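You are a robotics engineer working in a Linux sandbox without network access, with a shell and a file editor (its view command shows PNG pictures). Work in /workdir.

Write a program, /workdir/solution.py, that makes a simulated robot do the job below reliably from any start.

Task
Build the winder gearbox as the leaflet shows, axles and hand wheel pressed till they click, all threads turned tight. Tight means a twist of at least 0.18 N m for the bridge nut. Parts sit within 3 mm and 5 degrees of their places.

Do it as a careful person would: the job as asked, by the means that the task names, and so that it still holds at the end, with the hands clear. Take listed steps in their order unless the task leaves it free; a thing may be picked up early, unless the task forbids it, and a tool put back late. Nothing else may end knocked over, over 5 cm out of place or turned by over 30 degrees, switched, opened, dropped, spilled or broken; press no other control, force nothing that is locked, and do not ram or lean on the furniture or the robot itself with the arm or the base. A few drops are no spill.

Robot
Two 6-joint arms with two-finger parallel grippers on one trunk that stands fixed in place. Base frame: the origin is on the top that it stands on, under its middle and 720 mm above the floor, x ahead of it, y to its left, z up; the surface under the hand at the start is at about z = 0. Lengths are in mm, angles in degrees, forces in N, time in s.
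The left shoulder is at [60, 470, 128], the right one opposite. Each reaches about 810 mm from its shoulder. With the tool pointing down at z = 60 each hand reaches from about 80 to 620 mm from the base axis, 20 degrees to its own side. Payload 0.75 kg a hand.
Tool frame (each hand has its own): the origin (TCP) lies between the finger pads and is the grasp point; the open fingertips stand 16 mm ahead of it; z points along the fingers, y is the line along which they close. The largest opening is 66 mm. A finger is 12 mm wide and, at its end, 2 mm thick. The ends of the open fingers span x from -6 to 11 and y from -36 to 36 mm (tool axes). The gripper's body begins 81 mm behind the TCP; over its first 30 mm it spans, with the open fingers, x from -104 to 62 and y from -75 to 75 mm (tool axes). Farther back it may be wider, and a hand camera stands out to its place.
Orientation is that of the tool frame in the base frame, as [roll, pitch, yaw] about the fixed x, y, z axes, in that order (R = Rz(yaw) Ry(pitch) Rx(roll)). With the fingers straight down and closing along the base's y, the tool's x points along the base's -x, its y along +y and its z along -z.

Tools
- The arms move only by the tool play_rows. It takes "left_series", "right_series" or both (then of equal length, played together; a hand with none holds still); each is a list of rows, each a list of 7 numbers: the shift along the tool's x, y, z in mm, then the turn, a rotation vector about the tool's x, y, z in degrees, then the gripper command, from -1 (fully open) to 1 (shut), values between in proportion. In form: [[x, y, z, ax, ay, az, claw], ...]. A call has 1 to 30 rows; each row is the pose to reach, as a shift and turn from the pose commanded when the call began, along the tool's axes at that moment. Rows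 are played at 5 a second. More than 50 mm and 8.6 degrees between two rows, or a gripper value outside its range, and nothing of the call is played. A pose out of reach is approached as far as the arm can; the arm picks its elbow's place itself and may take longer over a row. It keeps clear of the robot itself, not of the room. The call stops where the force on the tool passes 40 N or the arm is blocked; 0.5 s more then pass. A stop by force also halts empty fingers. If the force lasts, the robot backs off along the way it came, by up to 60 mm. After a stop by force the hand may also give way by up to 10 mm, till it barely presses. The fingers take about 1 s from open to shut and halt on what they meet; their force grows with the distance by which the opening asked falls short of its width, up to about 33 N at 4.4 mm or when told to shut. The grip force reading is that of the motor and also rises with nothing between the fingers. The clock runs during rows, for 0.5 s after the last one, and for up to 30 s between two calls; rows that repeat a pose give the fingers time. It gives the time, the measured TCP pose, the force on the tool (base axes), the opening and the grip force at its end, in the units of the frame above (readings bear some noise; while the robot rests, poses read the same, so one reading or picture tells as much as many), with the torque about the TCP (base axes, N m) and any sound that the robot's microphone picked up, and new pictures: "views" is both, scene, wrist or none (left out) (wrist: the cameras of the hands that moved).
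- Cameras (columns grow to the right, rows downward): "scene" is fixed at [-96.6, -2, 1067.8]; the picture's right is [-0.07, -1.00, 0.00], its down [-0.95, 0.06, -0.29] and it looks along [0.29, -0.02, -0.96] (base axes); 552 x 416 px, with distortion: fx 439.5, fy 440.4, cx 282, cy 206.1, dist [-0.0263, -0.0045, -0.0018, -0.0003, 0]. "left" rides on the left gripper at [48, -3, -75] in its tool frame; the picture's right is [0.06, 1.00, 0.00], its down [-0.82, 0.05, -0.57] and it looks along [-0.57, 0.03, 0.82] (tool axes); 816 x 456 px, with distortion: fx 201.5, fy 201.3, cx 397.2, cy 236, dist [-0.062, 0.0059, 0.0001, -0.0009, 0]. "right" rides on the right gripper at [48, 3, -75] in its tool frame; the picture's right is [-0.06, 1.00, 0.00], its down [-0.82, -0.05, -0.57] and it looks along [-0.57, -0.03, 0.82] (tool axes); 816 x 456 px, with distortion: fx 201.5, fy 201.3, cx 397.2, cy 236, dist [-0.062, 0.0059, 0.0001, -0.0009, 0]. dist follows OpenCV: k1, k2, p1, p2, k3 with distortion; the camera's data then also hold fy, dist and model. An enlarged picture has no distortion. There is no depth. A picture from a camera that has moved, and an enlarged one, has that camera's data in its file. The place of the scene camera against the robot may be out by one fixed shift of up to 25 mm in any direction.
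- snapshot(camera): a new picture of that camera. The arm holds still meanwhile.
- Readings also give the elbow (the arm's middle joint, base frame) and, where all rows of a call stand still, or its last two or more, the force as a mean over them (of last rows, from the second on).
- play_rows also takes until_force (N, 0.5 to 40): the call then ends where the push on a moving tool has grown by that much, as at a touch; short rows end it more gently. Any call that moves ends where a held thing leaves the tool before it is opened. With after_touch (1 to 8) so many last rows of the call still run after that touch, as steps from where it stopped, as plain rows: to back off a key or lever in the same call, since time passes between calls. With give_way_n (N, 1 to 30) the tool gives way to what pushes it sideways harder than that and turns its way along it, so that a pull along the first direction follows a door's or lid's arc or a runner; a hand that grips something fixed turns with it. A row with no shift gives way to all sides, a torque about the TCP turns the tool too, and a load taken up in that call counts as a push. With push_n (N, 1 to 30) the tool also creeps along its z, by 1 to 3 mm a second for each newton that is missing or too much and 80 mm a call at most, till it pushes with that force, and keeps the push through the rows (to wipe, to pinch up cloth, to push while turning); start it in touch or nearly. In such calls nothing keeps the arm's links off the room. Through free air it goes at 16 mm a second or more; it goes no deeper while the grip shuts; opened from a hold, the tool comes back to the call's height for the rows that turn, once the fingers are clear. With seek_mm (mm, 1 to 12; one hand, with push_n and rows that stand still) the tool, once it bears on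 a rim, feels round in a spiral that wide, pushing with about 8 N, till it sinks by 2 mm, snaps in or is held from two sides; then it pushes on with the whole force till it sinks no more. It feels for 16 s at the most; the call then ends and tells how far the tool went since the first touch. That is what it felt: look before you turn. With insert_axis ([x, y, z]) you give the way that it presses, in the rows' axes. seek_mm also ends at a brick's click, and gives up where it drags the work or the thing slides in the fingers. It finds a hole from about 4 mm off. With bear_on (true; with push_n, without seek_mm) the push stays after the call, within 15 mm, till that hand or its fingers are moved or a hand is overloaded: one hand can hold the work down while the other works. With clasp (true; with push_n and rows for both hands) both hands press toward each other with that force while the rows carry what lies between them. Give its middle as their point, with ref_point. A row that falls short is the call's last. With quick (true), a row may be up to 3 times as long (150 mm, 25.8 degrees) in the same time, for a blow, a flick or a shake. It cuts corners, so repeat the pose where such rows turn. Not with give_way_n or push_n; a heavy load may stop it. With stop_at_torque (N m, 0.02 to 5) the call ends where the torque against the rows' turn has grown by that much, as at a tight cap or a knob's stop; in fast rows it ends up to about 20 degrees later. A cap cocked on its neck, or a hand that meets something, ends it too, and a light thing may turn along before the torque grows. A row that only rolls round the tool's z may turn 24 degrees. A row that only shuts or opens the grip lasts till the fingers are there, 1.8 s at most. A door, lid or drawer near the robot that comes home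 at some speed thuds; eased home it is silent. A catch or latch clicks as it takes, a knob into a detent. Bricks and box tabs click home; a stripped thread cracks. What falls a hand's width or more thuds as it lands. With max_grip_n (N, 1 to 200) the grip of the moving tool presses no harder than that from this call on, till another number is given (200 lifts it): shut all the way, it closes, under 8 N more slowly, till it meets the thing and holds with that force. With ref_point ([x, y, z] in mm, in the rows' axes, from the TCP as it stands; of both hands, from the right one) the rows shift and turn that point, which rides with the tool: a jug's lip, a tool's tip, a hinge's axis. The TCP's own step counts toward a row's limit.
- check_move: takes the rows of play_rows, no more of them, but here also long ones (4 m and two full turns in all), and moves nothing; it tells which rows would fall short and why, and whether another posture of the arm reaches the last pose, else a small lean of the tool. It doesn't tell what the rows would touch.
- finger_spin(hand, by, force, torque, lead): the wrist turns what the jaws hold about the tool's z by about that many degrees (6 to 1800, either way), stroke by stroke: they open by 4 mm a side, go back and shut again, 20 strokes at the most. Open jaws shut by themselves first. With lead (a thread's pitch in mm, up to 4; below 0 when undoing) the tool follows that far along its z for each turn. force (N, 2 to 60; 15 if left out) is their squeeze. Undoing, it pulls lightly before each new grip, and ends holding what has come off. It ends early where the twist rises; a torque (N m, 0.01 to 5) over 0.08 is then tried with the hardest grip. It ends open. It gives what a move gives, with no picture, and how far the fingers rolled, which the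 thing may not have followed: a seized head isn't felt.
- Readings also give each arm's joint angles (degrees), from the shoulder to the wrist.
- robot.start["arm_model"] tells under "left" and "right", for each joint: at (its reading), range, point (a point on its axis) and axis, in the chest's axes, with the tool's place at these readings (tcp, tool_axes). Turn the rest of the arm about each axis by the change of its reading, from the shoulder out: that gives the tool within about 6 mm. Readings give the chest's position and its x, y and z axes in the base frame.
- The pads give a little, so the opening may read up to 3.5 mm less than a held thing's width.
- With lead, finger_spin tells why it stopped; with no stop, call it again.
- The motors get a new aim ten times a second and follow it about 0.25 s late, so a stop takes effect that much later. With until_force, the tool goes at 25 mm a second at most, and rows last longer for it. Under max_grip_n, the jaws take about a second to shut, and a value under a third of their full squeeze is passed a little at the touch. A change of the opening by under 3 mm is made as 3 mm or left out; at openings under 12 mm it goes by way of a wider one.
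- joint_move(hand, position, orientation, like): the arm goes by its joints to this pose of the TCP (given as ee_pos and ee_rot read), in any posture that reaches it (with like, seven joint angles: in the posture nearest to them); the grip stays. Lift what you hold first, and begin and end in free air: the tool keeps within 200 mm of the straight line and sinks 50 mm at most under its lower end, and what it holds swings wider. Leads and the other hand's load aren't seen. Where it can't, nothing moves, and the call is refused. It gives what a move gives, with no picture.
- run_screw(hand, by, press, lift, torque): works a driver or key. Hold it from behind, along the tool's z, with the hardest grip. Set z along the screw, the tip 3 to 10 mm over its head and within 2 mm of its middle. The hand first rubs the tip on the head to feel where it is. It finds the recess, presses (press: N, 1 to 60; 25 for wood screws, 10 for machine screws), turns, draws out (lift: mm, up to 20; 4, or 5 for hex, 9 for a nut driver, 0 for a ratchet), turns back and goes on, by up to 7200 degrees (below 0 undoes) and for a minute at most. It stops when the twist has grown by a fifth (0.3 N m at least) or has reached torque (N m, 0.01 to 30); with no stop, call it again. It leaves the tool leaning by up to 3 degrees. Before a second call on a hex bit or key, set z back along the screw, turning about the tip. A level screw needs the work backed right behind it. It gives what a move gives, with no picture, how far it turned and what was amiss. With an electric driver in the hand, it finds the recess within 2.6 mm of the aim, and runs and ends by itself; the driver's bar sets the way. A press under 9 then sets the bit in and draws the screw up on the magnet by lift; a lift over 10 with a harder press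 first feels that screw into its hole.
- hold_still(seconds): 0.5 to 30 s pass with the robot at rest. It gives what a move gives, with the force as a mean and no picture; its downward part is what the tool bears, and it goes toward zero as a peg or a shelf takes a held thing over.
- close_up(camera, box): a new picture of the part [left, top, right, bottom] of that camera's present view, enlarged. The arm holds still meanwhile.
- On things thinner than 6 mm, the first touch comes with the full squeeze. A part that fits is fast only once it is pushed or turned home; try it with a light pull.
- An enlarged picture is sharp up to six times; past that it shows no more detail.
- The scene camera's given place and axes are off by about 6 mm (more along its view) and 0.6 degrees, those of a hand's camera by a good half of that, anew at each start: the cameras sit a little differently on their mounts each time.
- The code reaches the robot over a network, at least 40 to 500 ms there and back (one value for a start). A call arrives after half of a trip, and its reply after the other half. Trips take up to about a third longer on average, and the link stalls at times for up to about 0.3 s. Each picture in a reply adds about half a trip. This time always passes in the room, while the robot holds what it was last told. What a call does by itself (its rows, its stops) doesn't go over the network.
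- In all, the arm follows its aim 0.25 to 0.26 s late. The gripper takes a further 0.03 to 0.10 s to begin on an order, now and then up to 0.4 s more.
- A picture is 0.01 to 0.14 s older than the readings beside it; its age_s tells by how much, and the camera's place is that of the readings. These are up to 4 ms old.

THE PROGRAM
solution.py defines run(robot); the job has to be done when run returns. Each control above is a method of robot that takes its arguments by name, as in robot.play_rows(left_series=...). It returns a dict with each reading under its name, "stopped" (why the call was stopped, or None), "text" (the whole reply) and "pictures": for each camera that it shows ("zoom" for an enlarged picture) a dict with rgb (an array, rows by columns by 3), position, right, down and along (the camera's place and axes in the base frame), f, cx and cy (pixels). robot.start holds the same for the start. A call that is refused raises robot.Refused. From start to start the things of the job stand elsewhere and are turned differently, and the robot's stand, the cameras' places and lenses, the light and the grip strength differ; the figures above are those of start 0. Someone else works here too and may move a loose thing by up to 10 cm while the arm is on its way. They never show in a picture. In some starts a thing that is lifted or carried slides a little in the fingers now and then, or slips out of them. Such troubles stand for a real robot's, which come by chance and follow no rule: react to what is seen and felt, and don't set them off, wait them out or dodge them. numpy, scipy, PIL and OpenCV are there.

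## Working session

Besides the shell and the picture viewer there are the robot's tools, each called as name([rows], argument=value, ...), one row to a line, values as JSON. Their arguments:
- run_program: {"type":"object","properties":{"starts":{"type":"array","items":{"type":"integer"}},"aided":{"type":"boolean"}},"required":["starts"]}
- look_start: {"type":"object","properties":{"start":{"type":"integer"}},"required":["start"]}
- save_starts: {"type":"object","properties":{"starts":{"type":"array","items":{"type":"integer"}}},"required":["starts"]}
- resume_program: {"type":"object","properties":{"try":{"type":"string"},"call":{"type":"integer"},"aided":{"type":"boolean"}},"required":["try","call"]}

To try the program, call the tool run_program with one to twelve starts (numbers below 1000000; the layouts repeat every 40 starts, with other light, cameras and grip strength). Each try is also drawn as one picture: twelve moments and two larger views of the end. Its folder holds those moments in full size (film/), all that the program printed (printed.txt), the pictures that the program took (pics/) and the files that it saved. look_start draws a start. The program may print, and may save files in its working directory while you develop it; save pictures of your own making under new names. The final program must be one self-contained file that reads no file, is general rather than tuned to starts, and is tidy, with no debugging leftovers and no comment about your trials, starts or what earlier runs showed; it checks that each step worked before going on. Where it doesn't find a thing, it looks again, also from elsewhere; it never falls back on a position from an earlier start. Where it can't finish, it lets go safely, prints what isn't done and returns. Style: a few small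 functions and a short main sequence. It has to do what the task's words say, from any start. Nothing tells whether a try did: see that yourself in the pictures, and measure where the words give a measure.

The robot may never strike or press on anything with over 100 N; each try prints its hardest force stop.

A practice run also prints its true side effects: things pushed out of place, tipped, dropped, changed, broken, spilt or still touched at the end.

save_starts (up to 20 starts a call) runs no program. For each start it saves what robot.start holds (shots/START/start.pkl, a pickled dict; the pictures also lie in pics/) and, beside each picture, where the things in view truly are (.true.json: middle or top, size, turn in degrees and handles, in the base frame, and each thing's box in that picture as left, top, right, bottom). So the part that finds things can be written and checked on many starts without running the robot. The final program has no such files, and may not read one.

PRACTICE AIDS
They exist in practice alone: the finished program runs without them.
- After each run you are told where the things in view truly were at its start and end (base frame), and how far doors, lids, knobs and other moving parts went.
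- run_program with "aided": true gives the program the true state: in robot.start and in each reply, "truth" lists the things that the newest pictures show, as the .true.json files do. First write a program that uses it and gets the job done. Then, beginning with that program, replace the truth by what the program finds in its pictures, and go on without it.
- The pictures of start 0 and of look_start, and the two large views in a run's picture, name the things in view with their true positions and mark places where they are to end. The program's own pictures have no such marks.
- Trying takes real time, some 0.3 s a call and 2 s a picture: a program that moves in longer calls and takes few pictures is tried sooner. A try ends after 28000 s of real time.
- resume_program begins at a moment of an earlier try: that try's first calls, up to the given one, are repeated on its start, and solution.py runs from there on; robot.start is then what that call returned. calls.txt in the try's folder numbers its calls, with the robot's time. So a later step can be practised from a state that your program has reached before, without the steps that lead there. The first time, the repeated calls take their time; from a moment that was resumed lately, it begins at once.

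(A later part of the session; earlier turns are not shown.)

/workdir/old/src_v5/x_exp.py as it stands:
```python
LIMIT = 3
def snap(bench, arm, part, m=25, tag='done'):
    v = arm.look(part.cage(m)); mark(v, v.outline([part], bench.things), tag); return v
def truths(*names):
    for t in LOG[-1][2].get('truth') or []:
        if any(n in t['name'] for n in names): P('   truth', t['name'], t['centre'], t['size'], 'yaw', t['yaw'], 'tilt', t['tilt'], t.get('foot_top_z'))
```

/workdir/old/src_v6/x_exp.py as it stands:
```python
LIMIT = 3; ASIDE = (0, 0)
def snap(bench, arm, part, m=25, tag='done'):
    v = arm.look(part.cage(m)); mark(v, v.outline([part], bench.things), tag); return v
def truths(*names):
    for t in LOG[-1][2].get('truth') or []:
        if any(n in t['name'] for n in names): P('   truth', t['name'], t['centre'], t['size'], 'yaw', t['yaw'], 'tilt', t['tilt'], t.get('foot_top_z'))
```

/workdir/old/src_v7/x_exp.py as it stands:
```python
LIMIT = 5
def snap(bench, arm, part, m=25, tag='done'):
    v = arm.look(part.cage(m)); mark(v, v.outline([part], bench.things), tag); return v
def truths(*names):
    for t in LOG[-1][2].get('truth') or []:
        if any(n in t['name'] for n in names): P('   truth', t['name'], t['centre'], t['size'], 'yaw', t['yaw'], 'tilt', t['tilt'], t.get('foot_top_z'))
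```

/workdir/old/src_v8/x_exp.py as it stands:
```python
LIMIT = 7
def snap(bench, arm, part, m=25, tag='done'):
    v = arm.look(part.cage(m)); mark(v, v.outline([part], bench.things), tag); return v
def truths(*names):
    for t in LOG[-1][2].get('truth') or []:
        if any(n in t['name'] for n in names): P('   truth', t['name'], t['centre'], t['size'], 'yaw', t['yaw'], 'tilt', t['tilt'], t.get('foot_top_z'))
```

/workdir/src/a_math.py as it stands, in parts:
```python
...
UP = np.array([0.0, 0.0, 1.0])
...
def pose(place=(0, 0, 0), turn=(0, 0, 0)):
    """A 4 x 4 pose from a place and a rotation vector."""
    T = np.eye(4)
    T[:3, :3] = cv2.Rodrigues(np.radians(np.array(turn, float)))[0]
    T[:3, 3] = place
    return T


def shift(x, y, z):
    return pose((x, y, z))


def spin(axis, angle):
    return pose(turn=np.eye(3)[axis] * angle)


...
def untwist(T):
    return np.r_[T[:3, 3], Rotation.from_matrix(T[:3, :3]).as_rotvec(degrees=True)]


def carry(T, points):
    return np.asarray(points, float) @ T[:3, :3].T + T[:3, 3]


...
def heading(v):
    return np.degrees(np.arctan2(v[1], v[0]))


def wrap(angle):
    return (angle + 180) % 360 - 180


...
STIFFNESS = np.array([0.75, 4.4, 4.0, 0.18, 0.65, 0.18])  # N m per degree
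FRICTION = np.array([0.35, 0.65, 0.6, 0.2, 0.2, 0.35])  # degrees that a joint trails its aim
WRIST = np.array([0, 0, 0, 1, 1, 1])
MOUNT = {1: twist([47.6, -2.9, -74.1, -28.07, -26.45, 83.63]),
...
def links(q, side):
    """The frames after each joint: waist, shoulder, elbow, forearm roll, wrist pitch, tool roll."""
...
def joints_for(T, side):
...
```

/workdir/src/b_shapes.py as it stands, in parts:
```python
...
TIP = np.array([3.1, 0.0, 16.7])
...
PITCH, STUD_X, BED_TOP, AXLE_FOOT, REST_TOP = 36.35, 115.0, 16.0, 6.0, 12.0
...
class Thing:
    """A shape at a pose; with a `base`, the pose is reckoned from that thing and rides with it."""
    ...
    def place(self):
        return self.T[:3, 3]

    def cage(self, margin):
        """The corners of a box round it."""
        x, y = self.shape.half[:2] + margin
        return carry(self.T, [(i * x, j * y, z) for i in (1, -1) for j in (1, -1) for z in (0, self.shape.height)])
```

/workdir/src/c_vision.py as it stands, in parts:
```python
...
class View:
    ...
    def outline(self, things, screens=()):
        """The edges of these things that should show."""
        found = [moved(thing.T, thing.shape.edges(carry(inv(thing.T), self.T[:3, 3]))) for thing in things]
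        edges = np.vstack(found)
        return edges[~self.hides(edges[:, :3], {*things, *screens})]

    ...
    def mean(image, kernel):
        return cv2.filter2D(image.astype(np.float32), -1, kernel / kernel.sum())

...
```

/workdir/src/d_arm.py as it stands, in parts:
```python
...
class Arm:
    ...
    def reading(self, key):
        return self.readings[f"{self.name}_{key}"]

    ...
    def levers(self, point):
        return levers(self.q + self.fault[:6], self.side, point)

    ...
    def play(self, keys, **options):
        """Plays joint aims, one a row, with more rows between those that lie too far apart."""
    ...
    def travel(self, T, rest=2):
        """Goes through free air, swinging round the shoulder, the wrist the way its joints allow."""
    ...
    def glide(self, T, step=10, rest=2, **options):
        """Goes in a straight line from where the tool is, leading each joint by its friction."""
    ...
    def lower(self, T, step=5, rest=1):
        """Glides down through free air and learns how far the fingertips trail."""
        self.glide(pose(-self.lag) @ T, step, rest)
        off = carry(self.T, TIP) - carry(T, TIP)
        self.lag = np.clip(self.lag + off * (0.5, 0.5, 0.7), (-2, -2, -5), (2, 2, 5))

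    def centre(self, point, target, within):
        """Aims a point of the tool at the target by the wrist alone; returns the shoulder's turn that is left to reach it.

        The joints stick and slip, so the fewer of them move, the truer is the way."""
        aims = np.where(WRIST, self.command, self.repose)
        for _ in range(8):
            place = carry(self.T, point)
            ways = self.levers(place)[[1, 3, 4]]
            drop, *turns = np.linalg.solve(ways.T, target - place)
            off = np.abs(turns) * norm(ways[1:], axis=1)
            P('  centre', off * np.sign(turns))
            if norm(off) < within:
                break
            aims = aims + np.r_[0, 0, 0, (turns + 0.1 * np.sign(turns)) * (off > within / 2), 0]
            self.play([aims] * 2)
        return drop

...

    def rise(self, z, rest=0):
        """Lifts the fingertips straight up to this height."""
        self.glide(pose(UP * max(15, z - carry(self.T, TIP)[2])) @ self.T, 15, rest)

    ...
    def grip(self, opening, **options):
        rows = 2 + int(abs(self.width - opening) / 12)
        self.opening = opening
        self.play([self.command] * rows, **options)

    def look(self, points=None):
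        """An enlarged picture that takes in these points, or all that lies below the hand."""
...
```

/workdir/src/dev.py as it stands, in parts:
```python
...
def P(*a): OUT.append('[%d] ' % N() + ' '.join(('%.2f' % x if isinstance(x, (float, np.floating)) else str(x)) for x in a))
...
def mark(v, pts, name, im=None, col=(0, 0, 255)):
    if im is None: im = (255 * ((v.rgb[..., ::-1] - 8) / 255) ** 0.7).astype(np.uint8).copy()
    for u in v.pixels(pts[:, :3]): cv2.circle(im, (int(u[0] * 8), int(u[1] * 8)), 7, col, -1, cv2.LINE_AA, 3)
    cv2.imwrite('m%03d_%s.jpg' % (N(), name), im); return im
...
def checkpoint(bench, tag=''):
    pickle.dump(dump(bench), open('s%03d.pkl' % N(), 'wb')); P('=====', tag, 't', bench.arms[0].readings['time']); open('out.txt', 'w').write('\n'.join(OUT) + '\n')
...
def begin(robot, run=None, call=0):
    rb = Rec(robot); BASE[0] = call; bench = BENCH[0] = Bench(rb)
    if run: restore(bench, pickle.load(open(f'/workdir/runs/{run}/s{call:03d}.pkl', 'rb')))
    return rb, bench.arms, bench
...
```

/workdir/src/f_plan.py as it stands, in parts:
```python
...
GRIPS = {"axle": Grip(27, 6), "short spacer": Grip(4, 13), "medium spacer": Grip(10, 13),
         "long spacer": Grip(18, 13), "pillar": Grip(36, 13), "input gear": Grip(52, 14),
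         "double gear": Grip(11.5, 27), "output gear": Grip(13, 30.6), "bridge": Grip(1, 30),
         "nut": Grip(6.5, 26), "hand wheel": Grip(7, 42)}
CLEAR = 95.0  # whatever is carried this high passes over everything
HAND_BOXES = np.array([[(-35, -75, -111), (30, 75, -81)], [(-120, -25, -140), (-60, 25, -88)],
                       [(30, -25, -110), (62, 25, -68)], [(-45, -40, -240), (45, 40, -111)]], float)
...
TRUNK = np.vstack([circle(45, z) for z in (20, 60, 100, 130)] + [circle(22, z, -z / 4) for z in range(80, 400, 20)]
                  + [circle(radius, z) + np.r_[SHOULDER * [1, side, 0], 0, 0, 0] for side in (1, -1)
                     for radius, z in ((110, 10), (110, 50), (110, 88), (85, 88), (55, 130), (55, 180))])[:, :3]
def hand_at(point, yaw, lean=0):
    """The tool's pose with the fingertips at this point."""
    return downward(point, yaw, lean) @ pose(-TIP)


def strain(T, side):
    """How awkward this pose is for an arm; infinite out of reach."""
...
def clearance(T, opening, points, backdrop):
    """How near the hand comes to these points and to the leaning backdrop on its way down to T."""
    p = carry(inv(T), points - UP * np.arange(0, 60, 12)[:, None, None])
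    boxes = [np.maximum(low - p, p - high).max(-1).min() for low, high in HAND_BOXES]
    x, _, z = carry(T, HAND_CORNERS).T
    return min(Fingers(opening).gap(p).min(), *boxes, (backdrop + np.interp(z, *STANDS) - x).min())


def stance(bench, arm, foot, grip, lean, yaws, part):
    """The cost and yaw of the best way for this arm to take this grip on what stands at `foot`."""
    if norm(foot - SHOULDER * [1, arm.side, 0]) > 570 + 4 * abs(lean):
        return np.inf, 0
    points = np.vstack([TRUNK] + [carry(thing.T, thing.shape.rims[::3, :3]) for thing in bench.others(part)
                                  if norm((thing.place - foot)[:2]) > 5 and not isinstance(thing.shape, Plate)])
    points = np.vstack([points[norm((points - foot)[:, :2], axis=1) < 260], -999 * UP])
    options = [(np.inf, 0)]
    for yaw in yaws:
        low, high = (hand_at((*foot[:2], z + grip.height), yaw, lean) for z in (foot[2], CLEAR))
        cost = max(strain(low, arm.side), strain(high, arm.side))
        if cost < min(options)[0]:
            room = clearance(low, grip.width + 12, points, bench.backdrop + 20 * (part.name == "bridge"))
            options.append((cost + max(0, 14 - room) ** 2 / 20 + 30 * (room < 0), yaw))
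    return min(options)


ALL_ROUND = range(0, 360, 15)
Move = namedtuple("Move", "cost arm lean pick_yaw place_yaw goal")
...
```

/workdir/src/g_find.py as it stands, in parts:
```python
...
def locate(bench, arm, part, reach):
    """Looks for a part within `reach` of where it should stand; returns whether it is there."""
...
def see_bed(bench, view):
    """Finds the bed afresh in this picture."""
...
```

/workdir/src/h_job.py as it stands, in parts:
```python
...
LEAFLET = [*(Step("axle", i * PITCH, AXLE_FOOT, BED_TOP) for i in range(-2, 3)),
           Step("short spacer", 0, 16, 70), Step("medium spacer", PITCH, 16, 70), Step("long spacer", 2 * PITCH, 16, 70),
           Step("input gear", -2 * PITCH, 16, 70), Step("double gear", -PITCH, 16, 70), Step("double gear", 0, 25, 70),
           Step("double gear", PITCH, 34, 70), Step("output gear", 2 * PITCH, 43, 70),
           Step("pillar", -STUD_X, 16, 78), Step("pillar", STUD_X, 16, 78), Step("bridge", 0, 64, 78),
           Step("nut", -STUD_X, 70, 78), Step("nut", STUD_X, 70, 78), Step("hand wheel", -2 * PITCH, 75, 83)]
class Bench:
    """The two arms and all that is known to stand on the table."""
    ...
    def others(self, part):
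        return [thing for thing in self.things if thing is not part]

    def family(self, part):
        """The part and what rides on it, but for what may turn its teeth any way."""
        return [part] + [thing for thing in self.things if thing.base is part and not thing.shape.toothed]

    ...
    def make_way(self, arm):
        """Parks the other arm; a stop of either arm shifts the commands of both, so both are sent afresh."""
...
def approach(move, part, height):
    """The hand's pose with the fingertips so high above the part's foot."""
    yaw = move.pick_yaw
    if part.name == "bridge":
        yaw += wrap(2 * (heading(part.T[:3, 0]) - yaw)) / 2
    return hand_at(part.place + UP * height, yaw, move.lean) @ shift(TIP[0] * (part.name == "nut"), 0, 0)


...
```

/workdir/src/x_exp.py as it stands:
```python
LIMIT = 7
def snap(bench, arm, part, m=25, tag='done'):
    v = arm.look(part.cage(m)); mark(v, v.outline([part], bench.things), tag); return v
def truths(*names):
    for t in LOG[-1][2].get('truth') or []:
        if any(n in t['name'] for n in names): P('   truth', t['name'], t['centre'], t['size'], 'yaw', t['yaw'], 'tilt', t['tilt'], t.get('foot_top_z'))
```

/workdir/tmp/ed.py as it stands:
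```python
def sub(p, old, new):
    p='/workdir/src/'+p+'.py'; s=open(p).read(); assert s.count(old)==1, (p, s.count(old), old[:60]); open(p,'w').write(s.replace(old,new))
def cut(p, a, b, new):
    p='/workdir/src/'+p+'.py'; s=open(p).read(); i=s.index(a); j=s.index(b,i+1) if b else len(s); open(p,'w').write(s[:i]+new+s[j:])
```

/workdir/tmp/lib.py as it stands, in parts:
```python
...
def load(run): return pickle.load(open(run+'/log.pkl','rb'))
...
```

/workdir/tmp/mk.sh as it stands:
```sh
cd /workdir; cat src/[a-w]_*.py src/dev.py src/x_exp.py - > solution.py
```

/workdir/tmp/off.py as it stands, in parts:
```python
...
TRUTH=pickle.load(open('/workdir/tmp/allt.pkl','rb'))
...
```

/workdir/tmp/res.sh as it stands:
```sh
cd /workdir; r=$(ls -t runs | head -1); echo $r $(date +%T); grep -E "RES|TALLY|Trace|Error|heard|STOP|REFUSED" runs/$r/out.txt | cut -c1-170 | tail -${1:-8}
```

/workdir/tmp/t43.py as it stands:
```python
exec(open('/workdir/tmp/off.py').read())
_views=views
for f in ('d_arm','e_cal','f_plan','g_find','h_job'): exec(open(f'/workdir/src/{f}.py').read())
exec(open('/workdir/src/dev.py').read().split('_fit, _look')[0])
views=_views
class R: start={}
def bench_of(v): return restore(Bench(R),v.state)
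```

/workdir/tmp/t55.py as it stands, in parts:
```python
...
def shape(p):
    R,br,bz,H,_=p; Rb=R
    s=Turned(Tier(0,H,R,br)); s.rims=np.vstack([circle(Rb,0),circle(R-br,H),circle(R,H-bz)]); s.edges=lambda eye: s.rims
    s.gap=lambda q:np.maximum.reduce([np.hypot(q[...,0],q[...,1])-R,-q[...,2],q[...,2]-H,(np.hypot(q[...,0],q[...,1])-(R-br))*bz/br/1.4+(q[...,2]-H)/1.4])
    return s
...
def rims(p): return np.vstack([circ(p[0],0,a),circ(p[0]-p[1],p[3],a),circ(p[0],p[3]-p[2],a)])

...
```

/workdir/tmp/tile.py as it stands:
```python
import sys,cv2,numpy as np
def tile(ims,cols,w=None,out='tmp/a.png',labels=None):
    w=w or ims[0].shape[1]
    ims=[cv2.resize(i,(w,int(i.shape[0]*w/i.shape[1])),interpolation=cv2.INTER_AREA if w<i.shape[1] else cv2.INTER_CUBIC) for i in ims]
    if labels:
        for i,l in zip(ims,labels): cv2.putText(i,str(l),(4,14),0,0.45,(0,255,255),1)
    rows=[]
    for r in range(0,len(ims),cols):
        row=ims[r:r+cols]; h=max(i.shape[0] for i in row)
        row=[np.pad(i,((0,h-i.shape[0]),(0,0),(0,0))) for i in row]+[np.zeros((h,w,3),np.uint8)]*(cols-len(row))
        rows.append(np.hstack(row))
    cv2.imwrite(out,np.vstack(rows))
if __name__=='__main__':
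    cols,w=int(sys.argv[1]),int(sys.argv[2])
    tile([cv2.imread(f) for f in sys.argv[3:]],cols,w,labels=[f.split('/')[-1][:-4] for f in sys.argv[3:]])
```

```bash
cd /workdir; cat > tmp/t96.py <<'EOF'
import pickle, numpy as np
T = pickle.load(open('/workdir/tmp/allt.pkl', 'rb'))
k = list(T)[0]; print(type(T), len(T), k, type(T[k]))
for s in sorted(T):
    L = T[s] if isinstance(T[s], list) else list(T[s].values())
    g = lambda n: next((t for t in L if n in t['name']), None)
    b, lf, r, h = g('gearbox bed'), g('leaflet'), g('bridge rest'), g('holder')
    if b:
        a = np.radians(b['yaw']); c = np.array(b['centre'][:2]); p = c - 72.7 * np.array([np.cos(a), np.sin(a)])
        print(s, c, b['yaw'], 'axle1', p.round(), 'leaflet', lf and (lf['centre'], lf['size'], lf['yaw']), 'rest', r and r['centre'][:2], 'rack', h and h['centre'][:2])
EOF
python3 tmp/t96.py
```

```text
<class 'dict'> 40 0 <class 'list'>
0 [213.  36.] -102.0 axle1 [228. 107.] leaflet None rest None rack None
1 [309. -28.] -91.0 axle1 [310.  45.] leaflet None rest None rack None
2 [293.   2.] -88.0 axle1 [290.  75.] leaflet None rest None rack None
3 [ 180. -137.] 144.0 axle1 [ 239. -180.] leaflet None rest None rack None
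4 [264.  -7.] 86.0 axle1 [259. -80.] leaflet None rest None rack None
5 [277.  22.] -103.0 axle1 [293.  93.] leaflet None rest None rack None
6 [182.  44.] 90.0 axle1 [182. -29.] leaflet None rest None rack None
7 [ 312. -100.] -96.0 axle1 [320. -28.] leaflet None rest None rack None
8 [287. -13.] -91.0 axle1 [288.  60.] leaflet None rest None rack None
9 [244.  49.] -87.0 axle1 [240. 122.] leaflet None rest None rack None
10 [226. -46.] 56.0 axle1 [ 185. -106.] leaflet None rest None rack None
11 [259.  16.] -95.0 axle1 [265.  88.] leaflet None rest None rack None
12 [203.  41.] -93.0 axle1 [207. 114.] leaflet None rest None rack None
13 [202.  51.] -90.0 axle1 [202. 124.] leaflet None rest None rack None
14 [252. -23.] 69.0 axle1 [226. -91.] leaflet None rest None rack None
15 [261.   2.] -91.0 axle1 [262.  75.] leaflet None rest None rack None
16 [295. -10.] -90.0 axle1 [295.  63.] leaflet None rest None rack None
17 [260. -41.] 71.0 axle1 [ 236. -110.] leaflet None rest None rack None
18 [303.  27.] -92.0 axle1 [306. 100.] leaflet None rest None rack None
19 [249. -22.] -87.0 axle1 [245.  51.] leaflet None rest None rack None
20 [ 295. -110.] -90.0 axle1 [295. -37.] leaflet None rest None rack None
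21 [ 167. -171.] -148.0 axle1 [ 229. -132.] leaflet None rest None rack None
22 [277.  54.] -72.0 axle1 [255. 123.] leaflet None rest None rack None
23 [188. -72.] -140.0 axle1 [244. -25.] leaflet None rest None rack None
24 [ 208. -175.] -100.0 axle1 [ 221. -103.] leaflet None rest None rack None
25 [253.  19.] -93.0 axle1 [257.  92.] leaflet None rest None rack None
26 [255. -25.] 97.0 axle1 [264. -97.] leaflet None rest None rack None
27 [247.  38.] -99.0 axle1 [258. 110.] leaflet None rest None rack None
28 [281. -25.] -87.0 axle1 [277.  48.] leaflet None rest None rack None
29 [284. -18.] -87.0 axle1 [280.  55.] leaflet None rest None rack None
30 [297.  -2.] -93.0 axle1 [301.  71.] leaflet None rest None rack None
31 [309. -10.] -85.0 axle1 [303.  62.] leaflet None rest None rack None
32 [234.  49.] 102.0 axle1 [249. -22.] leaflet None rest None rack None
33 [299. -22.] -85.0 axle1 [293.  50.] leaflet None rest None rack None
34 [293. -39.] -85.0 axle1 [287.  33.] leaflet None rest None rack None
35 [293.  -2.] -91.0 axle1 [294.  71.] leaflet None rest None rack None
36 [233.  -5.] -37.0 axle1 [175.  39.] leaflet None rest None rack None
37 [309. -11.] -92.0 axle1 [312.  62.] leaflet None rest None rack None
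38 [193. -96.] -9.0 axle1 [121. -85.] leaflet None rest None rack None
39 [115. -40.] 83.0 axle1 [ 106. -112.] leaflet None rest None rack None
```

View /workdir/runs/075_start11/film.png

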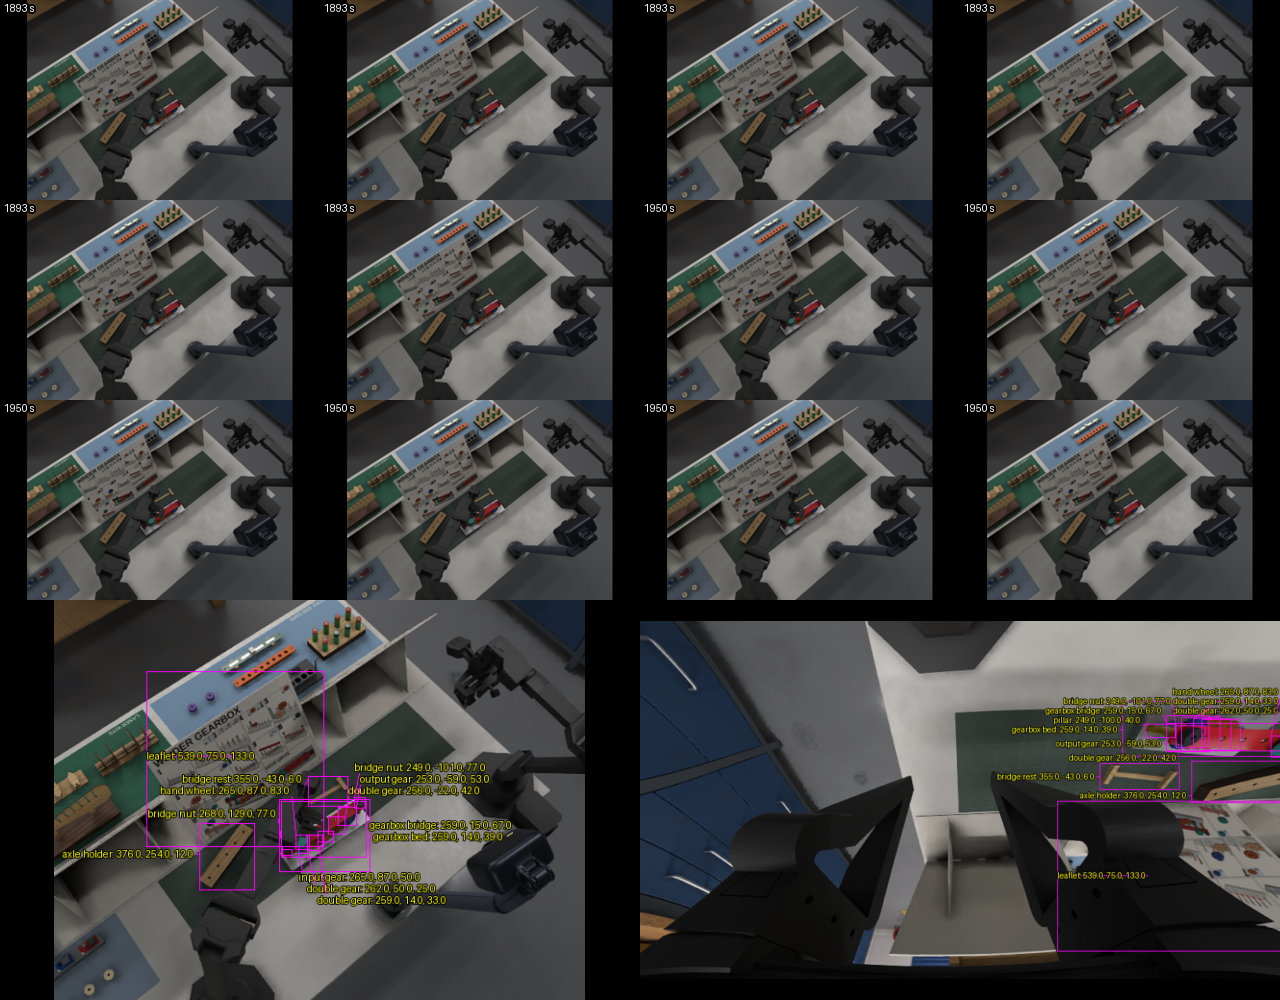

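```bash
cd /workdir; cp -r src old/src_v8b; cat > tmp/x_side.py <<'EOF'
SIDE_LEAN, PINCH_HEIGHT, GEAR_LIFT = 65, 27, 36
HAND_POINTS = np.vstack([np.array(list(product(*np.linspace(*box, 5).T))) for box in HAND_BOXES]
                        + [[(x, y, z) for x in (-28, 28) for y in (-32, 32) for z in (-50, -65)]])


def beside(foot, yaw, back=0):
    """The hand's pose from the side, its fingertips so far short of an axle that stands at `foot`."""
    return hand_at(foot + UP * (PINCH_HEIGHT - AXLE_FOOT) + spin(2, yaw)[:3, 0] * (back - 2), yaw, SIDE_LEAN)


def two_hands(bench, axle, wheel):
    """The handiest way for one hand to pinch the axle from the side while the other holds its gear up."""
    low = np.vstack([TRUNK] + [carry(t.T, t.shape.rims[:, :3]) for t in (bench.rack, *bench.rests)])
    options = []
    for (pincher, lifter), flank, slant in product((bench.arms, bench.arms[::-1]), (1, -1), range(-10, 31, 10)):
        yaw = heading(bench.bed.T[:3, 0]) + flank * (90 + slant)
        poses = [beside(axle.place, yaw, back) for back in (0, 35)]
        cost = max(strain(T, pincher.side) for T in poses) + abs(slant - 10) / 20
        if cost < np.inf:
            elbow, wrist = (links(joints_for(poses[1], pincher.side), pincher.side)[i][:3, 3] for i in (2, 3))
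            room = min(*(clearance(T, 14, low, bench.backdrop + 60) for T in poses),
                       norm(np.linspace(elbow, wrist, 12)[:, None] - TRUNK, axis=2).min() - 35)
            for lean in range(-40, 41, 10):
                extra, turn = stance(bench, lifter, wheel.place + UP * GEAR_LIFT, GRIPS[wheel.name], lean, ALL_ROUND, wheel,
                                     carry(poses[0], HAND_POINTS))
                options.append((cost + crowding(room + 6) + extra + abs(lean) / 20, pincher, yaw, lifter, turn, lean, room, slant, extra))
    return min(options, key=first)
EOF
python3 - <<'EOF'
exec(open('/workdir/tmp/ed.py').read())
sub('f_plan', "def stance(bench, arm, foot, grip, lean, yaws, part):", "def crowding(room):\n    return max(0, 14 - room) ** 2 / 20 + 30 * (room < 0)\n\n\ndef stance(bench, arm, foot, grip, lean, yaws, part, *obstacles):")
sub('f_plan', "np.vstack([TRUNK] + [carry(thing.T, thing.shape.rims[::3, :3]) for thing in bench.others(part)\n                                  if", "np.vstack([TRUNK, *obstacles] + [carry(thing.T, thing.shape.rims[::3, :3]) for thing in bench.others(part)\n                                              if")
sub('f_plan', "options.append((cost + max(0, 14 - room) ** 2 / 20 + 30 * (room < 0), yaw))", "options.append((cost + crowding(room), yaw))")
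EOF
cat > tmp/t97.py <<'EOF'
exec(open('/workdir/tmp/t43.py').read()); exec(open('/workdir/tmp/x_side.py').read())
for s in sorted(TRUTH):
    L = TRUTH[s]; g = lambda n: [t for t in L if n in t['name']]
    b = Bench(R); bed = g('gearbox bed')[0]; b.bed.at = pose((*bed['centre'][:2], 0), (0, 0, bed['yaw']))
    br = g('gearbox bridge'); ax = np.array([t['centre'][:2] for t in g('gear axle')])
    if br: b.rests = [Thing('rest', pose((*br[0]['centre'][:2], 0), (0, 0, br[0]['yaw'])))]
    if len(ax) > 1: b.rack.at = pose((*ax.mean(0), 0), (0, 0, g('gear axle')[0]['yaw']))
    b.backdrop = max(340, *(t['centre'][0] + 38 for t in L if 'leaflet' not in t['name'] and t['centre'][0] < 450))
    for step in LEAFLET:
        t = next(t for t in b.things if t.name == step.name and not t.step); t.base, t.at, t.step = b.bed, shift(step.x, 0, step.z), step
    axle, wheel = (next(t for t in b.things if t.step == LEAFLET[i]) for i in (0, -1))
    t0 = time.time()
    try:
        c, p, yaw, l, turn, lean, room, slant, extra = two_hands(b, axle, wheel)
        print(s, axle.place[:2].round(), bed['yaw'], 'cost %.1f' % c, p.name, 'yaw %.0f' % wrap(yaw), 'slant', slant, 'room %.0f' % room, joints_for(beside(axle.place, yaw), p.side).round(), '| A', turn, lean, '%.1f' % extra, 'bd', b.backdrop, '%.1fs' % (time.time() - t0))
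    except ValueError as e: print(s, axle.place[:2].round(), 'none')
EOF
python3 tmp/t97.py
```

```text
0 [228. 107.] -102.0 cost 3.8 left yaw 158 slant 10 room 65 [ -92.   20.  134.   96.   59. -151.] | A 300 30 0.4 bd 393.0 1.0s
1 [310.  45.] -91.0 cost 1.8 right yaw 169 slant 10 room 11 [ 84.  56.  59. -65.  84. 114.] | A 165 -10 0.2 bd 438.0 1.7s
2 [290.  75.] -88.0 cost 4.3 left yaw 162 slant 20 room 51 [ -82.   25.  123.   98.   55. -145.] | A 300 30 0.5 bd 443.0 1.7s
3 [ 239. -180.] 144.0 cost 2.4 left yaw 54 slant 0 room 7 [-59.  61.  49. -72.  61. 100.] | A 240 10 0.0 bd 423.0 0.7s
4 [259. -80.] 86.0 cost 4.2 right yaw -164 slant 20 room 35 [ 88.  25. 124. -91.  59. 144.] | A 60 30 0.5 bd 393.0 2.3s
5 [293.  93.] -103.0 cost 4.3 left yaw 147 slant 20 room 52 [ -75.   19.  136.  125.   48. -157.] | A 285 30 0.2 bd 440.0 0.8s
6 [182. -29.] 90.0 cost 2.7 right yaw -20 slant 20 room 10 [  51.   43.   86.   59.   88. -132.] | A 150 10 0.2 bd 388.0 5.6s
7 [320. -28.] -96.0 cost 3.0 left yaw 154 slant 20 room 30 [ -78.   34.  103.  100.   47. -133.] | A 165 -10 0.5 bd 441.0 2.2s
8 [288.  60.] -91.0 cost 4.2 left yaw 159 slant 20 room 48 [ -82.   25.  122.  100.   54. -144.] | A 300 30 0.4 bd 441.0 1.9s
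9 [240. 122.] -87.0 cost 4.8 left yaw 163 slant 20 room 67 [ -91.   20.  134.   92.   61. -151.] | A 300 40 0.4 bd 381.0 1.5s
10 [ 185. -106.] 56.0 cost 2.7 right yaw -44 slant 10 room 39 [  41.   26.  121.   72.   72. -145.] | A 105 20 0.0 bd 444.0 4.3s
11 [265.  88.] -95.0 cost 4.0 left yaw 165 slant 10 room 40 [ -87.   24.  125.   92.   59. -145.] | A 300 30 0.7 bd 423.0 1.5s
12 [207. 114.] -93.0 cost 4.2 left yaw 167 slant 10 room 37 [ -97.   22.  129.   82.   66. -148.] | A 300 40 0.4 bd 379.0 1.5s
13 [202. 124.] -90.0 cost 4.4 left yaw 170 slant 10 room 37 [ -99.   22.  128.   78.   68. -148.] | A 300 40 0.6 bd 394.0 1.4s
14 [226. -91.] 69.0 cost 3.1 right yaw -41 slant 20 room 24 [  39.   32.  108.   66.   77. -140.] | A 105 20 0.0 bd 420.0 3.0s
15 [262.  75.] -91.0 cost 4.2 left yaw 159 slant 20 room 44 [ -86.   23.  126.   98.   56. -146.] | A 300 30 0.4 bd 446.0 2.0s
16 [295.  63.] -90.0 cost 4.2 left yaw 160 slant 20 room 51 [ -81.   25.  122.  100.   54. -144.] | A 300 30 0.4 bd 443.0 1.9s
17 [ 236. -110.] 71.0 cost 3.0 right yaw -29 slant 10 room 20 [  38.   36.   99.   56.   87. -140.] | A 120 20 0.4 bd 431.0 2.5s
18 [306. 100.] -92.0 cost 3.6 right yaw 178 slant 0 room 4 [ 85.  62.  46. -67.  80. 105.] | A 150 -10 0.0 bd 445.0 1.2s
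19 [245.  51.] -87.0 cost 3.7 left yaw 163 slant 20 room 18 [ -90.   27.  118.   88.   60. -141.] | A 315 20 0.5 bd 411.0 3.0s
20 [295. -37.] -90.0 cost 3.4 left yaw 150 slant 30 room 30 [ -81.   34.  104.  102.   46. -134.] | A 180 -10 0.3 bd 453.0 2.5s
21 [ 229. -132.] -148.0 cost 3.0 left yaw 122 slant 0 room 28 [ -81.   37.   97.  128.   27. -141.] | A 285 10 0.2 bd 442.0 1.7s
22 [255. 123.] -72.0 cost 5.4 left yaw 168 slant 30 room 53 [ -89.   21.  130.   89.   62. -149.] | A 300 40 0.6 bd 443.0 1.7s
23 [244. -25.] -140.0 cost 2.5 right yaw -50 slant 0 room 7 [  44.   35.  102.   75.   69. -133.] | A 120 10 0.0 bd 431.0 2.1s
24 [ 221. -103.] -100.0 cost 5.2 right yaw -20 slant -10 room 3 [  41.   39.   94.   53.   92. -140.] | A 135 20 0.4 bd 429.0 3.1s
25 [257.  92.] -93.0 cost 4.2 left yaw 167 slant 10 room 36 [ -88.   24.  124.   88.   61. -145.] | A 300 40 0.5 bd 389.0 1.7s
26 [264. -97.] 97.0 cost 4.0 right yaw -163 slant 10 room 50 [ 86.  22. 128. -95.  58. 147.] | A 60 30 0.7 bd 410.0 1.1s
27 [258. 110.] -99.0 cost 4.3 left yaw 161 slant 10 room 66 [ -87.   20.  132.   97.   58. -150.] | A 300 40 0.4 bd 384.0 1.0s
28 [277.  48.] -87.0 cost 4.1 left yaw 163 slant 20 room 39 [ -85.   28.  117.   92.   57. -140.] | A 300 30 0.4 bd 435.0 2.4s
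29 [280.  55.] -87.0 cost 4.1 left yaw 163 slant 20 room 40 [ -84.   27.  118.   93.   57. -141.] | A 300 30 0.4 bd 418.0 2.3s
30 [301.  71.] -93.0 cost 3.8 right yaw 177 slant 0 room 2 [ 85.  55.  60. -68.  78. 112.] | A 150 -10 0.1 bd 441.0 1.3s
31 [303.  62.] -85.0 cost 2.4 right yaw 175 slant 10 room 4 [ 85.  55.  60. -67.  79. 113.] | A 150 -10 0.1 bd 443.0 2.0s
32 [249. -22.] 102.0 cost 2.8 right yaw -158 slant 10 room 18 [ 88.  29. 115. -93.  56. 139.] | A 30 10 0.7 bd 443.0 2.9s
33 [293.  50.] -85.0 cost 4.3 left yaw 155 slant 30 room 53 [ -80.   25.  122.  106.   51. -145.] | A 300 20 0.5 bd 440.0 2.3s
34 [287.  33.] -85.0 cost 3.8 left yaw 165 slant 20 room 21 [ -84.   30.  111.   90.   58. -137.] | A 315 20 0.7 bd 444.0 2.7s
35 [294.  71.] -91.0 cost 4.2 left yaw 169 slant 10 room 41 [ -83.   28.  117.   89.   60. -140.] | A 300 40 0.6 bd 443.0 1.8s
36 [175.  39.] -37.0 cost 2.3 left yaw 63 slant 10 room 39 [-52.  24. 126. -98.  56. 146.] | A 255 10 0.0 bd 438.0 4.3s
37 [312.  62.] -92.0 cost 2.5 right yaw 168 slant 10 room 11 [ 84.  61.  48. -65.  87. 110.] | A 150 -10 0.1 bd 435.0 1.7s
38 [121. -85.] -9.0 cost 3.1 left yaw 81 slant 0 room 13 [ -76.   29.  115. -140.   33.  155.] | A 255 10 0.0 bd 443.0 1.9s
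39 [ 106. -112.] 83.0 cost 3.1 right yaw -17 slant 10 room 32 [  53.   29.  114.   59.   82. -145.] | A 135 20 0.4 bd 402.0 3.6s
```

```bash
cd /workdir; (cat tmp/x_side.py; cat <<'EOF'
@guarded
def run(robot):
    rb, arms, bench = begin(robot, '075_start11', 826)
    axle, wheel = (next(t for t in bench.things if t.step == LEAFLET[i]) for i in (0, -1))
    arms[0].rise(CLEAR + 60)
    c, arm, yaw, lifter, turn, lean, *_ = two_hands(bench, axle, wheel); P('RES', c, arm.name, yaw, turn, lean)
    bench.make_way(arm); arm.opening = 13
    arm.travel(pose(UP * 110) @ beside(axle.place, yaw, 35), rest=4)
    for up, back in ((110, 35), (50, 35), (15, 35), (2, 35), (2, 22)):
        T = pose(UP * up) @ beside(axle.place, yaw, back)
        arm.glide(T, rest=4)
        P('RES', up, back, untwist(inv(T) @ arm.T), arm.command - arm.repose, arm.reading('ft_force'), arm.reading('moment'))
        v = arm.look(np.vstack([wheel.cage(50), axle.cage(60)]))
        mark(v, v.outline(bench.family(bench.bed), bench.things), 'raw')
    checkpoint(bench, 'side')
    rb.snapshot(camera='scene'); rb.snapshot(camera='right')
EOF
) | sh tmp/mk.sh
```

```text
(no output)
```

resume_program(try="075_start11", call=826)

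```text
start 11: the program ran to its end; ended at 1982 s after 15 calls; force stops 0; side effects: none; picture: runs/076_start11/film.png
truly, at the start (base frame, mm): gearbox bed middle [259.0, 16.0, 39.0], turned -95.0 degrees; short spacer middle [131.0, 115.0, 4.0], turned 46.0 degrees; medium spacer middle [124.0, 254.0, 9.0], turned -97.0 degrees; long spacer middle [166.0, 318.0, 13.0], turned -7.0 degrees; input gear middle [272.0, -182.0, 34.0], turned 105.0 degrees; double gear middle [193.0, -171.0, 9.0], turned -115.0 degrees; double gear middle [292.0, -497.0, 9.0], turned 39.0 degrees; double gear middle [98.0, -216.0, 9.0], turned -129.0 degrees; output gear middle [368.0, -351.0, 10.0], turned -104.0 degrees; pillar middle [224.0, 257.0, 24.0], turned -29.0 degrees; pillar middle [176.0, 257.0, 24.0], turned 68.0 degrees; gearbox bridge middle [355.0, -43.0, 15.0], turned -97.0 degrees; gear axle middle [348.0, 328.0, 38.0], turned -71.0 degrees; gear axle middle [360.0, 292.0, 38.0], turned -71.0 degrees; gear axle middle [373.0, 256.0, 38.0], turned -71.0 degrees; gear axle middle [385.0, 220.0, 38.0], turned -71.0 degrees
truly, at the end (base frame, mm): gearbox bed middle [259.0, 14.0, 39.0], turned -95.0 degrees; short spacer middle [259.0, 14.0, 20.0], turned 32.0 degrees; medium spacer middle [256.0, -22.0, 25.0], turned -112.0 degrees; long spacer middle [253.0, -58.0, 29.0], turned -39.0 degrees; input gear middle [265.0, 87.0, 50.0], turned 120.0 degrees; double gear middle [262.0, 50.0, 25.0], turned -96.0 degrees; double gear middle [256.0, -22.0, 42.0], turned 101.0 degrees; double gear middle [259.0, 14.0, 33.0], turned -125.0 degrees; output gear middle [253.0, -59.0, 53.0], turned -132.0 degrees; pillar middle [249.0,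 -100.0, 40.0], turned -44.0 degrees; pillar middle [268.0, 128.0, 40.0], turned 61.0 degrees; gearbox bridge middle [259.0, 15.0, 67.0], turned -95.0 degrees; gear axle middle [259.0, 14.0, 38.0], turned 26.0 degrees; gear axle middle [262.0, 50.0, 38.0], turned 18.0 degrees; bridge nut middle [249.0, -101.0, 77.0], turned -28.0 degrees; bridge nut middle [268.0, 129.0, 77.0], turned -171.0 degrees
```

```bash
cd /workdir; sh tmp/res.sh 30; python3 tmp/tile.py 2 800 runs/076_start11/m*raw.jpg; ls runs/076_start11/pics | tail -4
```

```text
076_start11 00:51:27
[827] RES 3.89 left -195.15 300 30
[830] RES 110 35 [-1.14  0.34 -1.1   0.22 -0.11 -0.21] [-0.28 -0.31  0.41 -0.25  0.17 -0.18] [-0.1, -9.2, -2.5] [0.12, 0.01, 0.1]
[832] RES 50 35 [ 1.98  0.11  0.33  0.61 -0.09  0.49] [ 0.18  0.6   0.01 -0.69  0.22  0.15] [-1.0, -1.9, 3.7] [0.08, -0.04, 0.16]
[834] RES 15 35 [ 0.75  0.37 -0.34  0.26  0.24  0.33] [ 0.03  0.83 -0.01  0.06  0.22 -0.52] [-1.0, 3.0, 3.0] [0.08, -0.06, 0.1]
[836] RES 2 35 [-1.28 -1.79 -0.17  0.19 -0.15  0.06] [ 0.    0.67 -0.34  0.09  0.17 -0.59] [0.8, 6.6, 3.3] [0.06, 0.09, -0.18]
[838] RES 2 22 [ 0.39 -2.56 -0.85  0.68  0.14  0.2 ] [ 0.48  0.73 -0.6  -0.2   0.24  0.34] [-1.9, 6.5, 3.2] [-0.1, 0.01, 0.22]
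907_scene.json
907_scene.png
908_right.json
908_right.png
```

View /workdir/tmp/a.png

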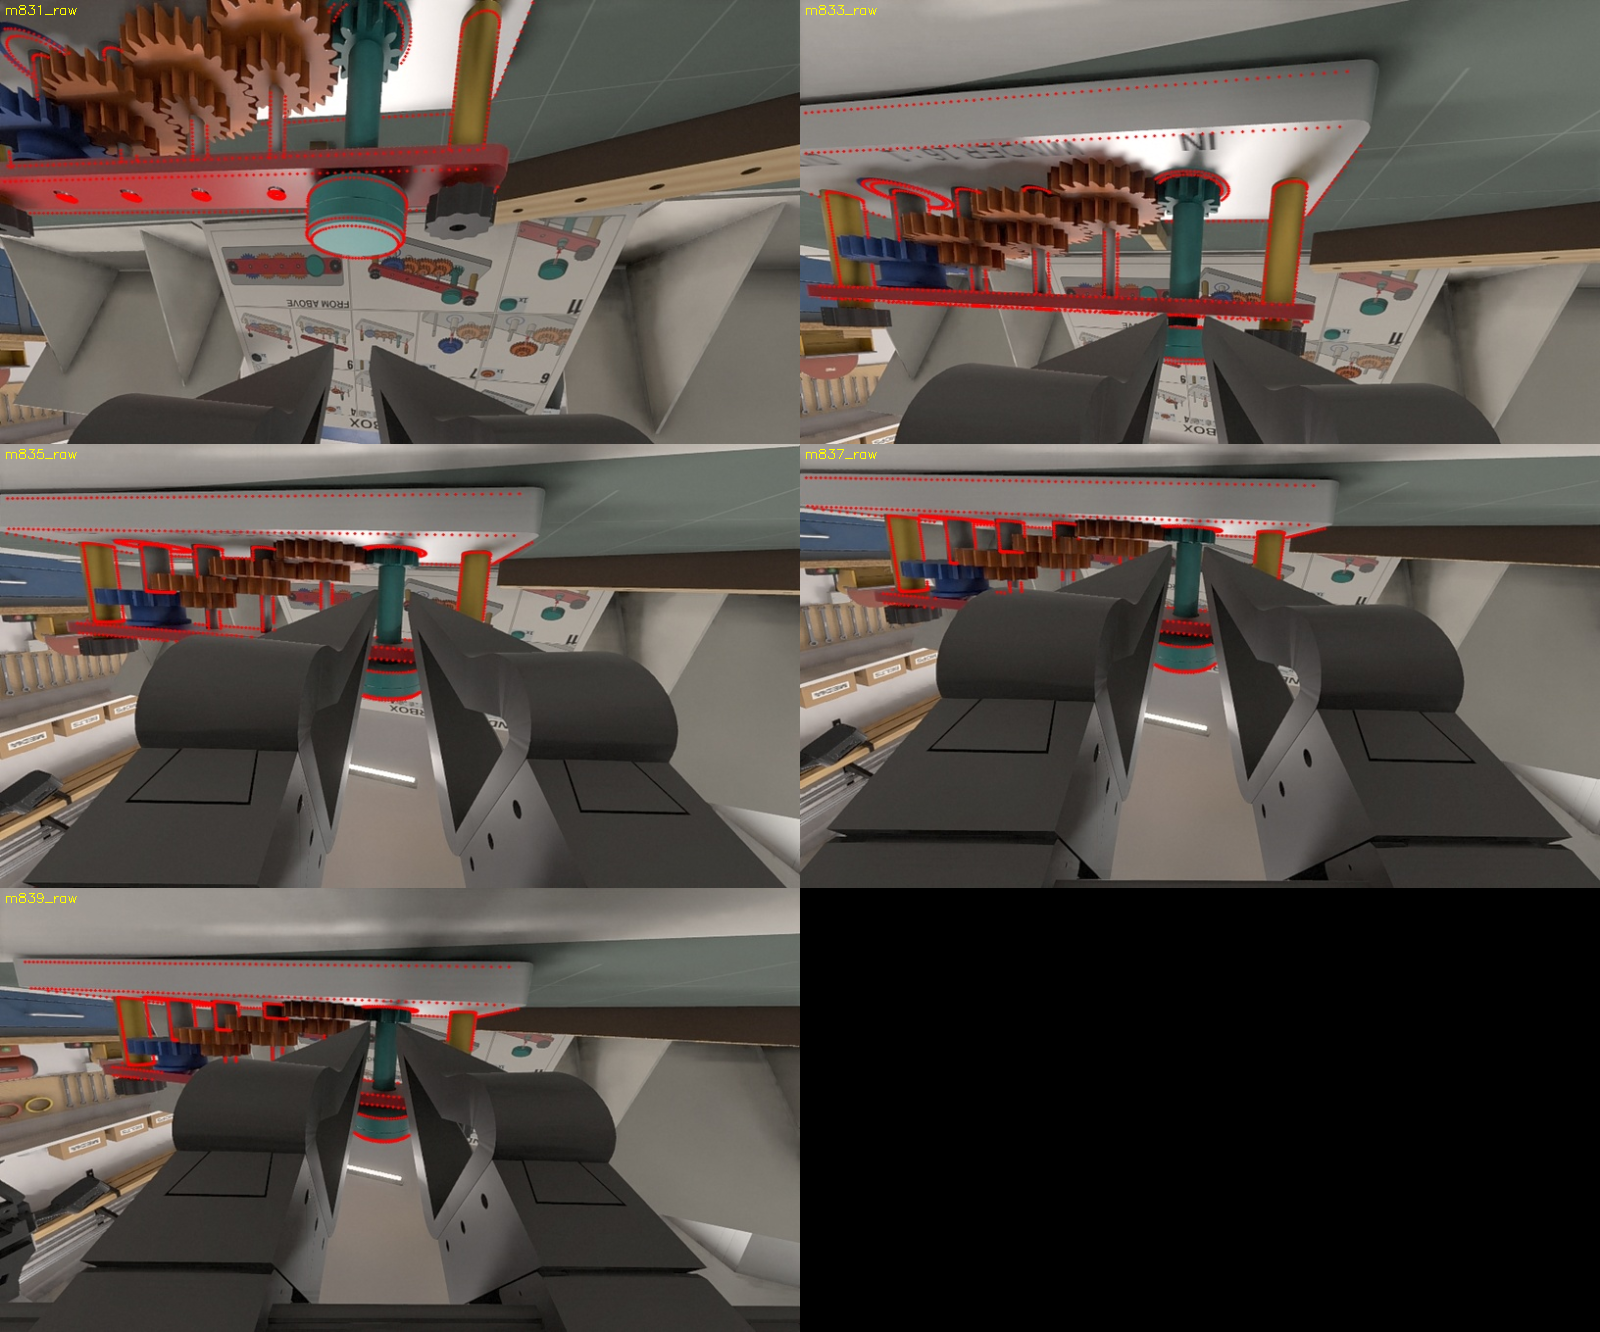

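```bash
cd /workdir; python3 - <<'EOF'
exec(open('/workdir/tmp/ed.py').read())
cut('d_arm', "    def centre(self", "    def rise(self", '''    def centre(self, point, target, within, joint=SHOULDER_JOINT):
        """Aims a point of the tool at the target by the wrist alone; returns the turn of `joint` that is left to reach it.

        The joints stick and slip, so the fewer of them move, the truer is the way."""
        aims = np.where(WRIST, self.command, self.repose)
        for _ in range(8):
            place = carry(self.T, point)
            ways = self.levers(place)[[joint, 3, 4]]
            rest, *turns = np.linalg.solve(ways.T, target - place)
            off = np.abs(turns) * norm(ways[1:], axis=1)
            P('  centre', off * np.sign(turns))
            if norm(off) < within:
                break
            aims = aims + np.r_[0, 0, 0, (turns + 0.1 * np.sign(turns)) * (off > within / 2), 0]
            self.play([aims] * 2)
        return rest

    def dip(self, point, target, depth, joint=SHOULDER_JOINT):
        """Moves a point of the tool so far past the target by one joint alone."""
        turn = self.centre(point, target, 0.6, joint) + depth / norm(self.levers(target)[joint])
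        leads = np.sign(turn) * np.r_[0, np.linspace(0.4, FRICTION[joint] + abs(turn), 7)]
        self.play([self.repose + lead * np.eye(6)[joint] for lead in leads])

''')
sub('a_math', "WRIST = np.array([0, 0, 0, 1, 1, 1])", "WAIST_JOINT, SHOULDER_JOINT, WRIST = 0, 1, np.array([0, 0, 0, 1, 1, 1])")
EOF
cat > tmp/x_rc.py <<'EOF'
def lead(arm, point): return np.degrees(arm.levers(point)) @ UP / -1000 / STIFFNESS
def side_look(bench, arm, axle, tag=''):
    v = arm.look(carry(bench.bed.T, [(axle.step.x + x, 0, z) for x in (-70, 120) for z in (-15, 75)]))
    see_bed(bench, v); mark(v, v.outline(bench.family(bench.bed), bench.things), 'side')
    P('RES side', tag, 'tip', carry(inv(axle.T), carry(arm.T, TIP)) + (0, 0, 6), 'y axis z', np.degrees(arm.T[2, 1]), 'w', arm.width, arm.clicks, arm.pops)
    return v
def rc(bench, grip_n=5):
    axle, gear, wheel = (next(t for t in bench.things if t.step == LEAFLET[i]) for i in (0, 8, -1))
    c, arm, yaw, lifter, turn, lean, *_ = two_hands(bench, axle, wheel); P('RES', c, arm.name, yaw, turn, lean)
    bench.make_way(arm); arm.opening = 13
    arm.travel(pose(UP * 100) @ beside(axle.place, yaw, 35), rest=0)
    arm.glide(pose(UP * 40) @ beside(axle.place, yaw, 35), 15, rest=4); side_look(bench, arm, axle)
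    arm.glide(pose(UP * 5) @ beside(axle.place, yaw, 35), rest=4); side_look(bench, arm, axle)
    seen = bench.bed.T
    move = Move(0, lifter, lean, turn, turn, None); lifter.opening = 54
    lifter.travel(approach(move, wheel, 35), rest=4)
    for reach, height, step in ((8, 23, 8), (3, 7, 5)):
        P('RES locate', locate(bench, lifter, wheel, reach), wheel.at[:3, 3])
        lifter.lower(approach(move, wheel, height), step, rest=3)
    lifter.grip(0, max_grip_n=grip_n); T0 = lifter.T
    P('RES gripped', lifter.width, carry(inv(wheel.T), carry(lifter.T, TIP)))
    lifter.glide(pose(UP * GEAR_LIFT) @ T0, step=3)
    P('RES lifted', lifter.width, untwist(lifter.T @ inv(T0))[3:], carry(lifter.T, TIP) - carry(T0, TIP), lifter.reading('ft_force'))
    up = (carry(lifter.T, TIP) - carry(T0, TIP))[2]
    wheel.at = shift(wheel.step.x, 0, wheel.step.z + up); gear.at = shift(0, 0, up) @ gear.at
    bench.bed.T = seen; side_look(bench, arm, axle)
    checkpoint(bench, 'up')
    arm.glide(beside(axle.place, yaw, 14), 5, rest=3); side_look(bench, arm, axle)
    arm.dip(TIP, carry(beside(axle.place, yaw), TIP), 0, WAIST_JOINT); side_look(bench, arm, axle)
    arm.grip(0); side_look(bench, arm, axle, 'shut')
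    lifter.grip(54, max_grip_n=200); lifter.rise(190)
    side_look(bench, arm, axle, 'let go')
    base = arm.repose; arm.snapped = False; q0 = arm.q
    for F in (3, 6, 9, 12, 15, 18, 21, 24):
        arm.play([base + lead(arm, carry(arm.T, TIP)) * F] * 3)
        P('RES', F, arm.q - q0, carry(inv(axle.T), carry(arm.T, TIP)) + (0, 0, 6), arm.reading('ft_force'), arm.reading('moment'))
        if arm.snapped: break
    side_look(bench, arm, axle, 'pushed')
    arm.play([arm.repose] * 3); P('RES eased', arm.clicks, arm.pops)
    arm.grip(13); side_look(bench, arm, axle, 'open')
    arm.glide(beside(axle.place, yaw, 35), 4); side_look(bench, arm, axle, 'out')
EOF
(cat tmp/x_side.py tmp/x_rc.py; cat <<'EOF'
@guarded
def run(robot):
    rb, arms, bench = begin(robot, '075_start11', 826)
    arms[0].rise(CLEAR + 60)
    rc(bench)
EOF
) | sh tmp/mk.sh
```

```text
(no output)
```

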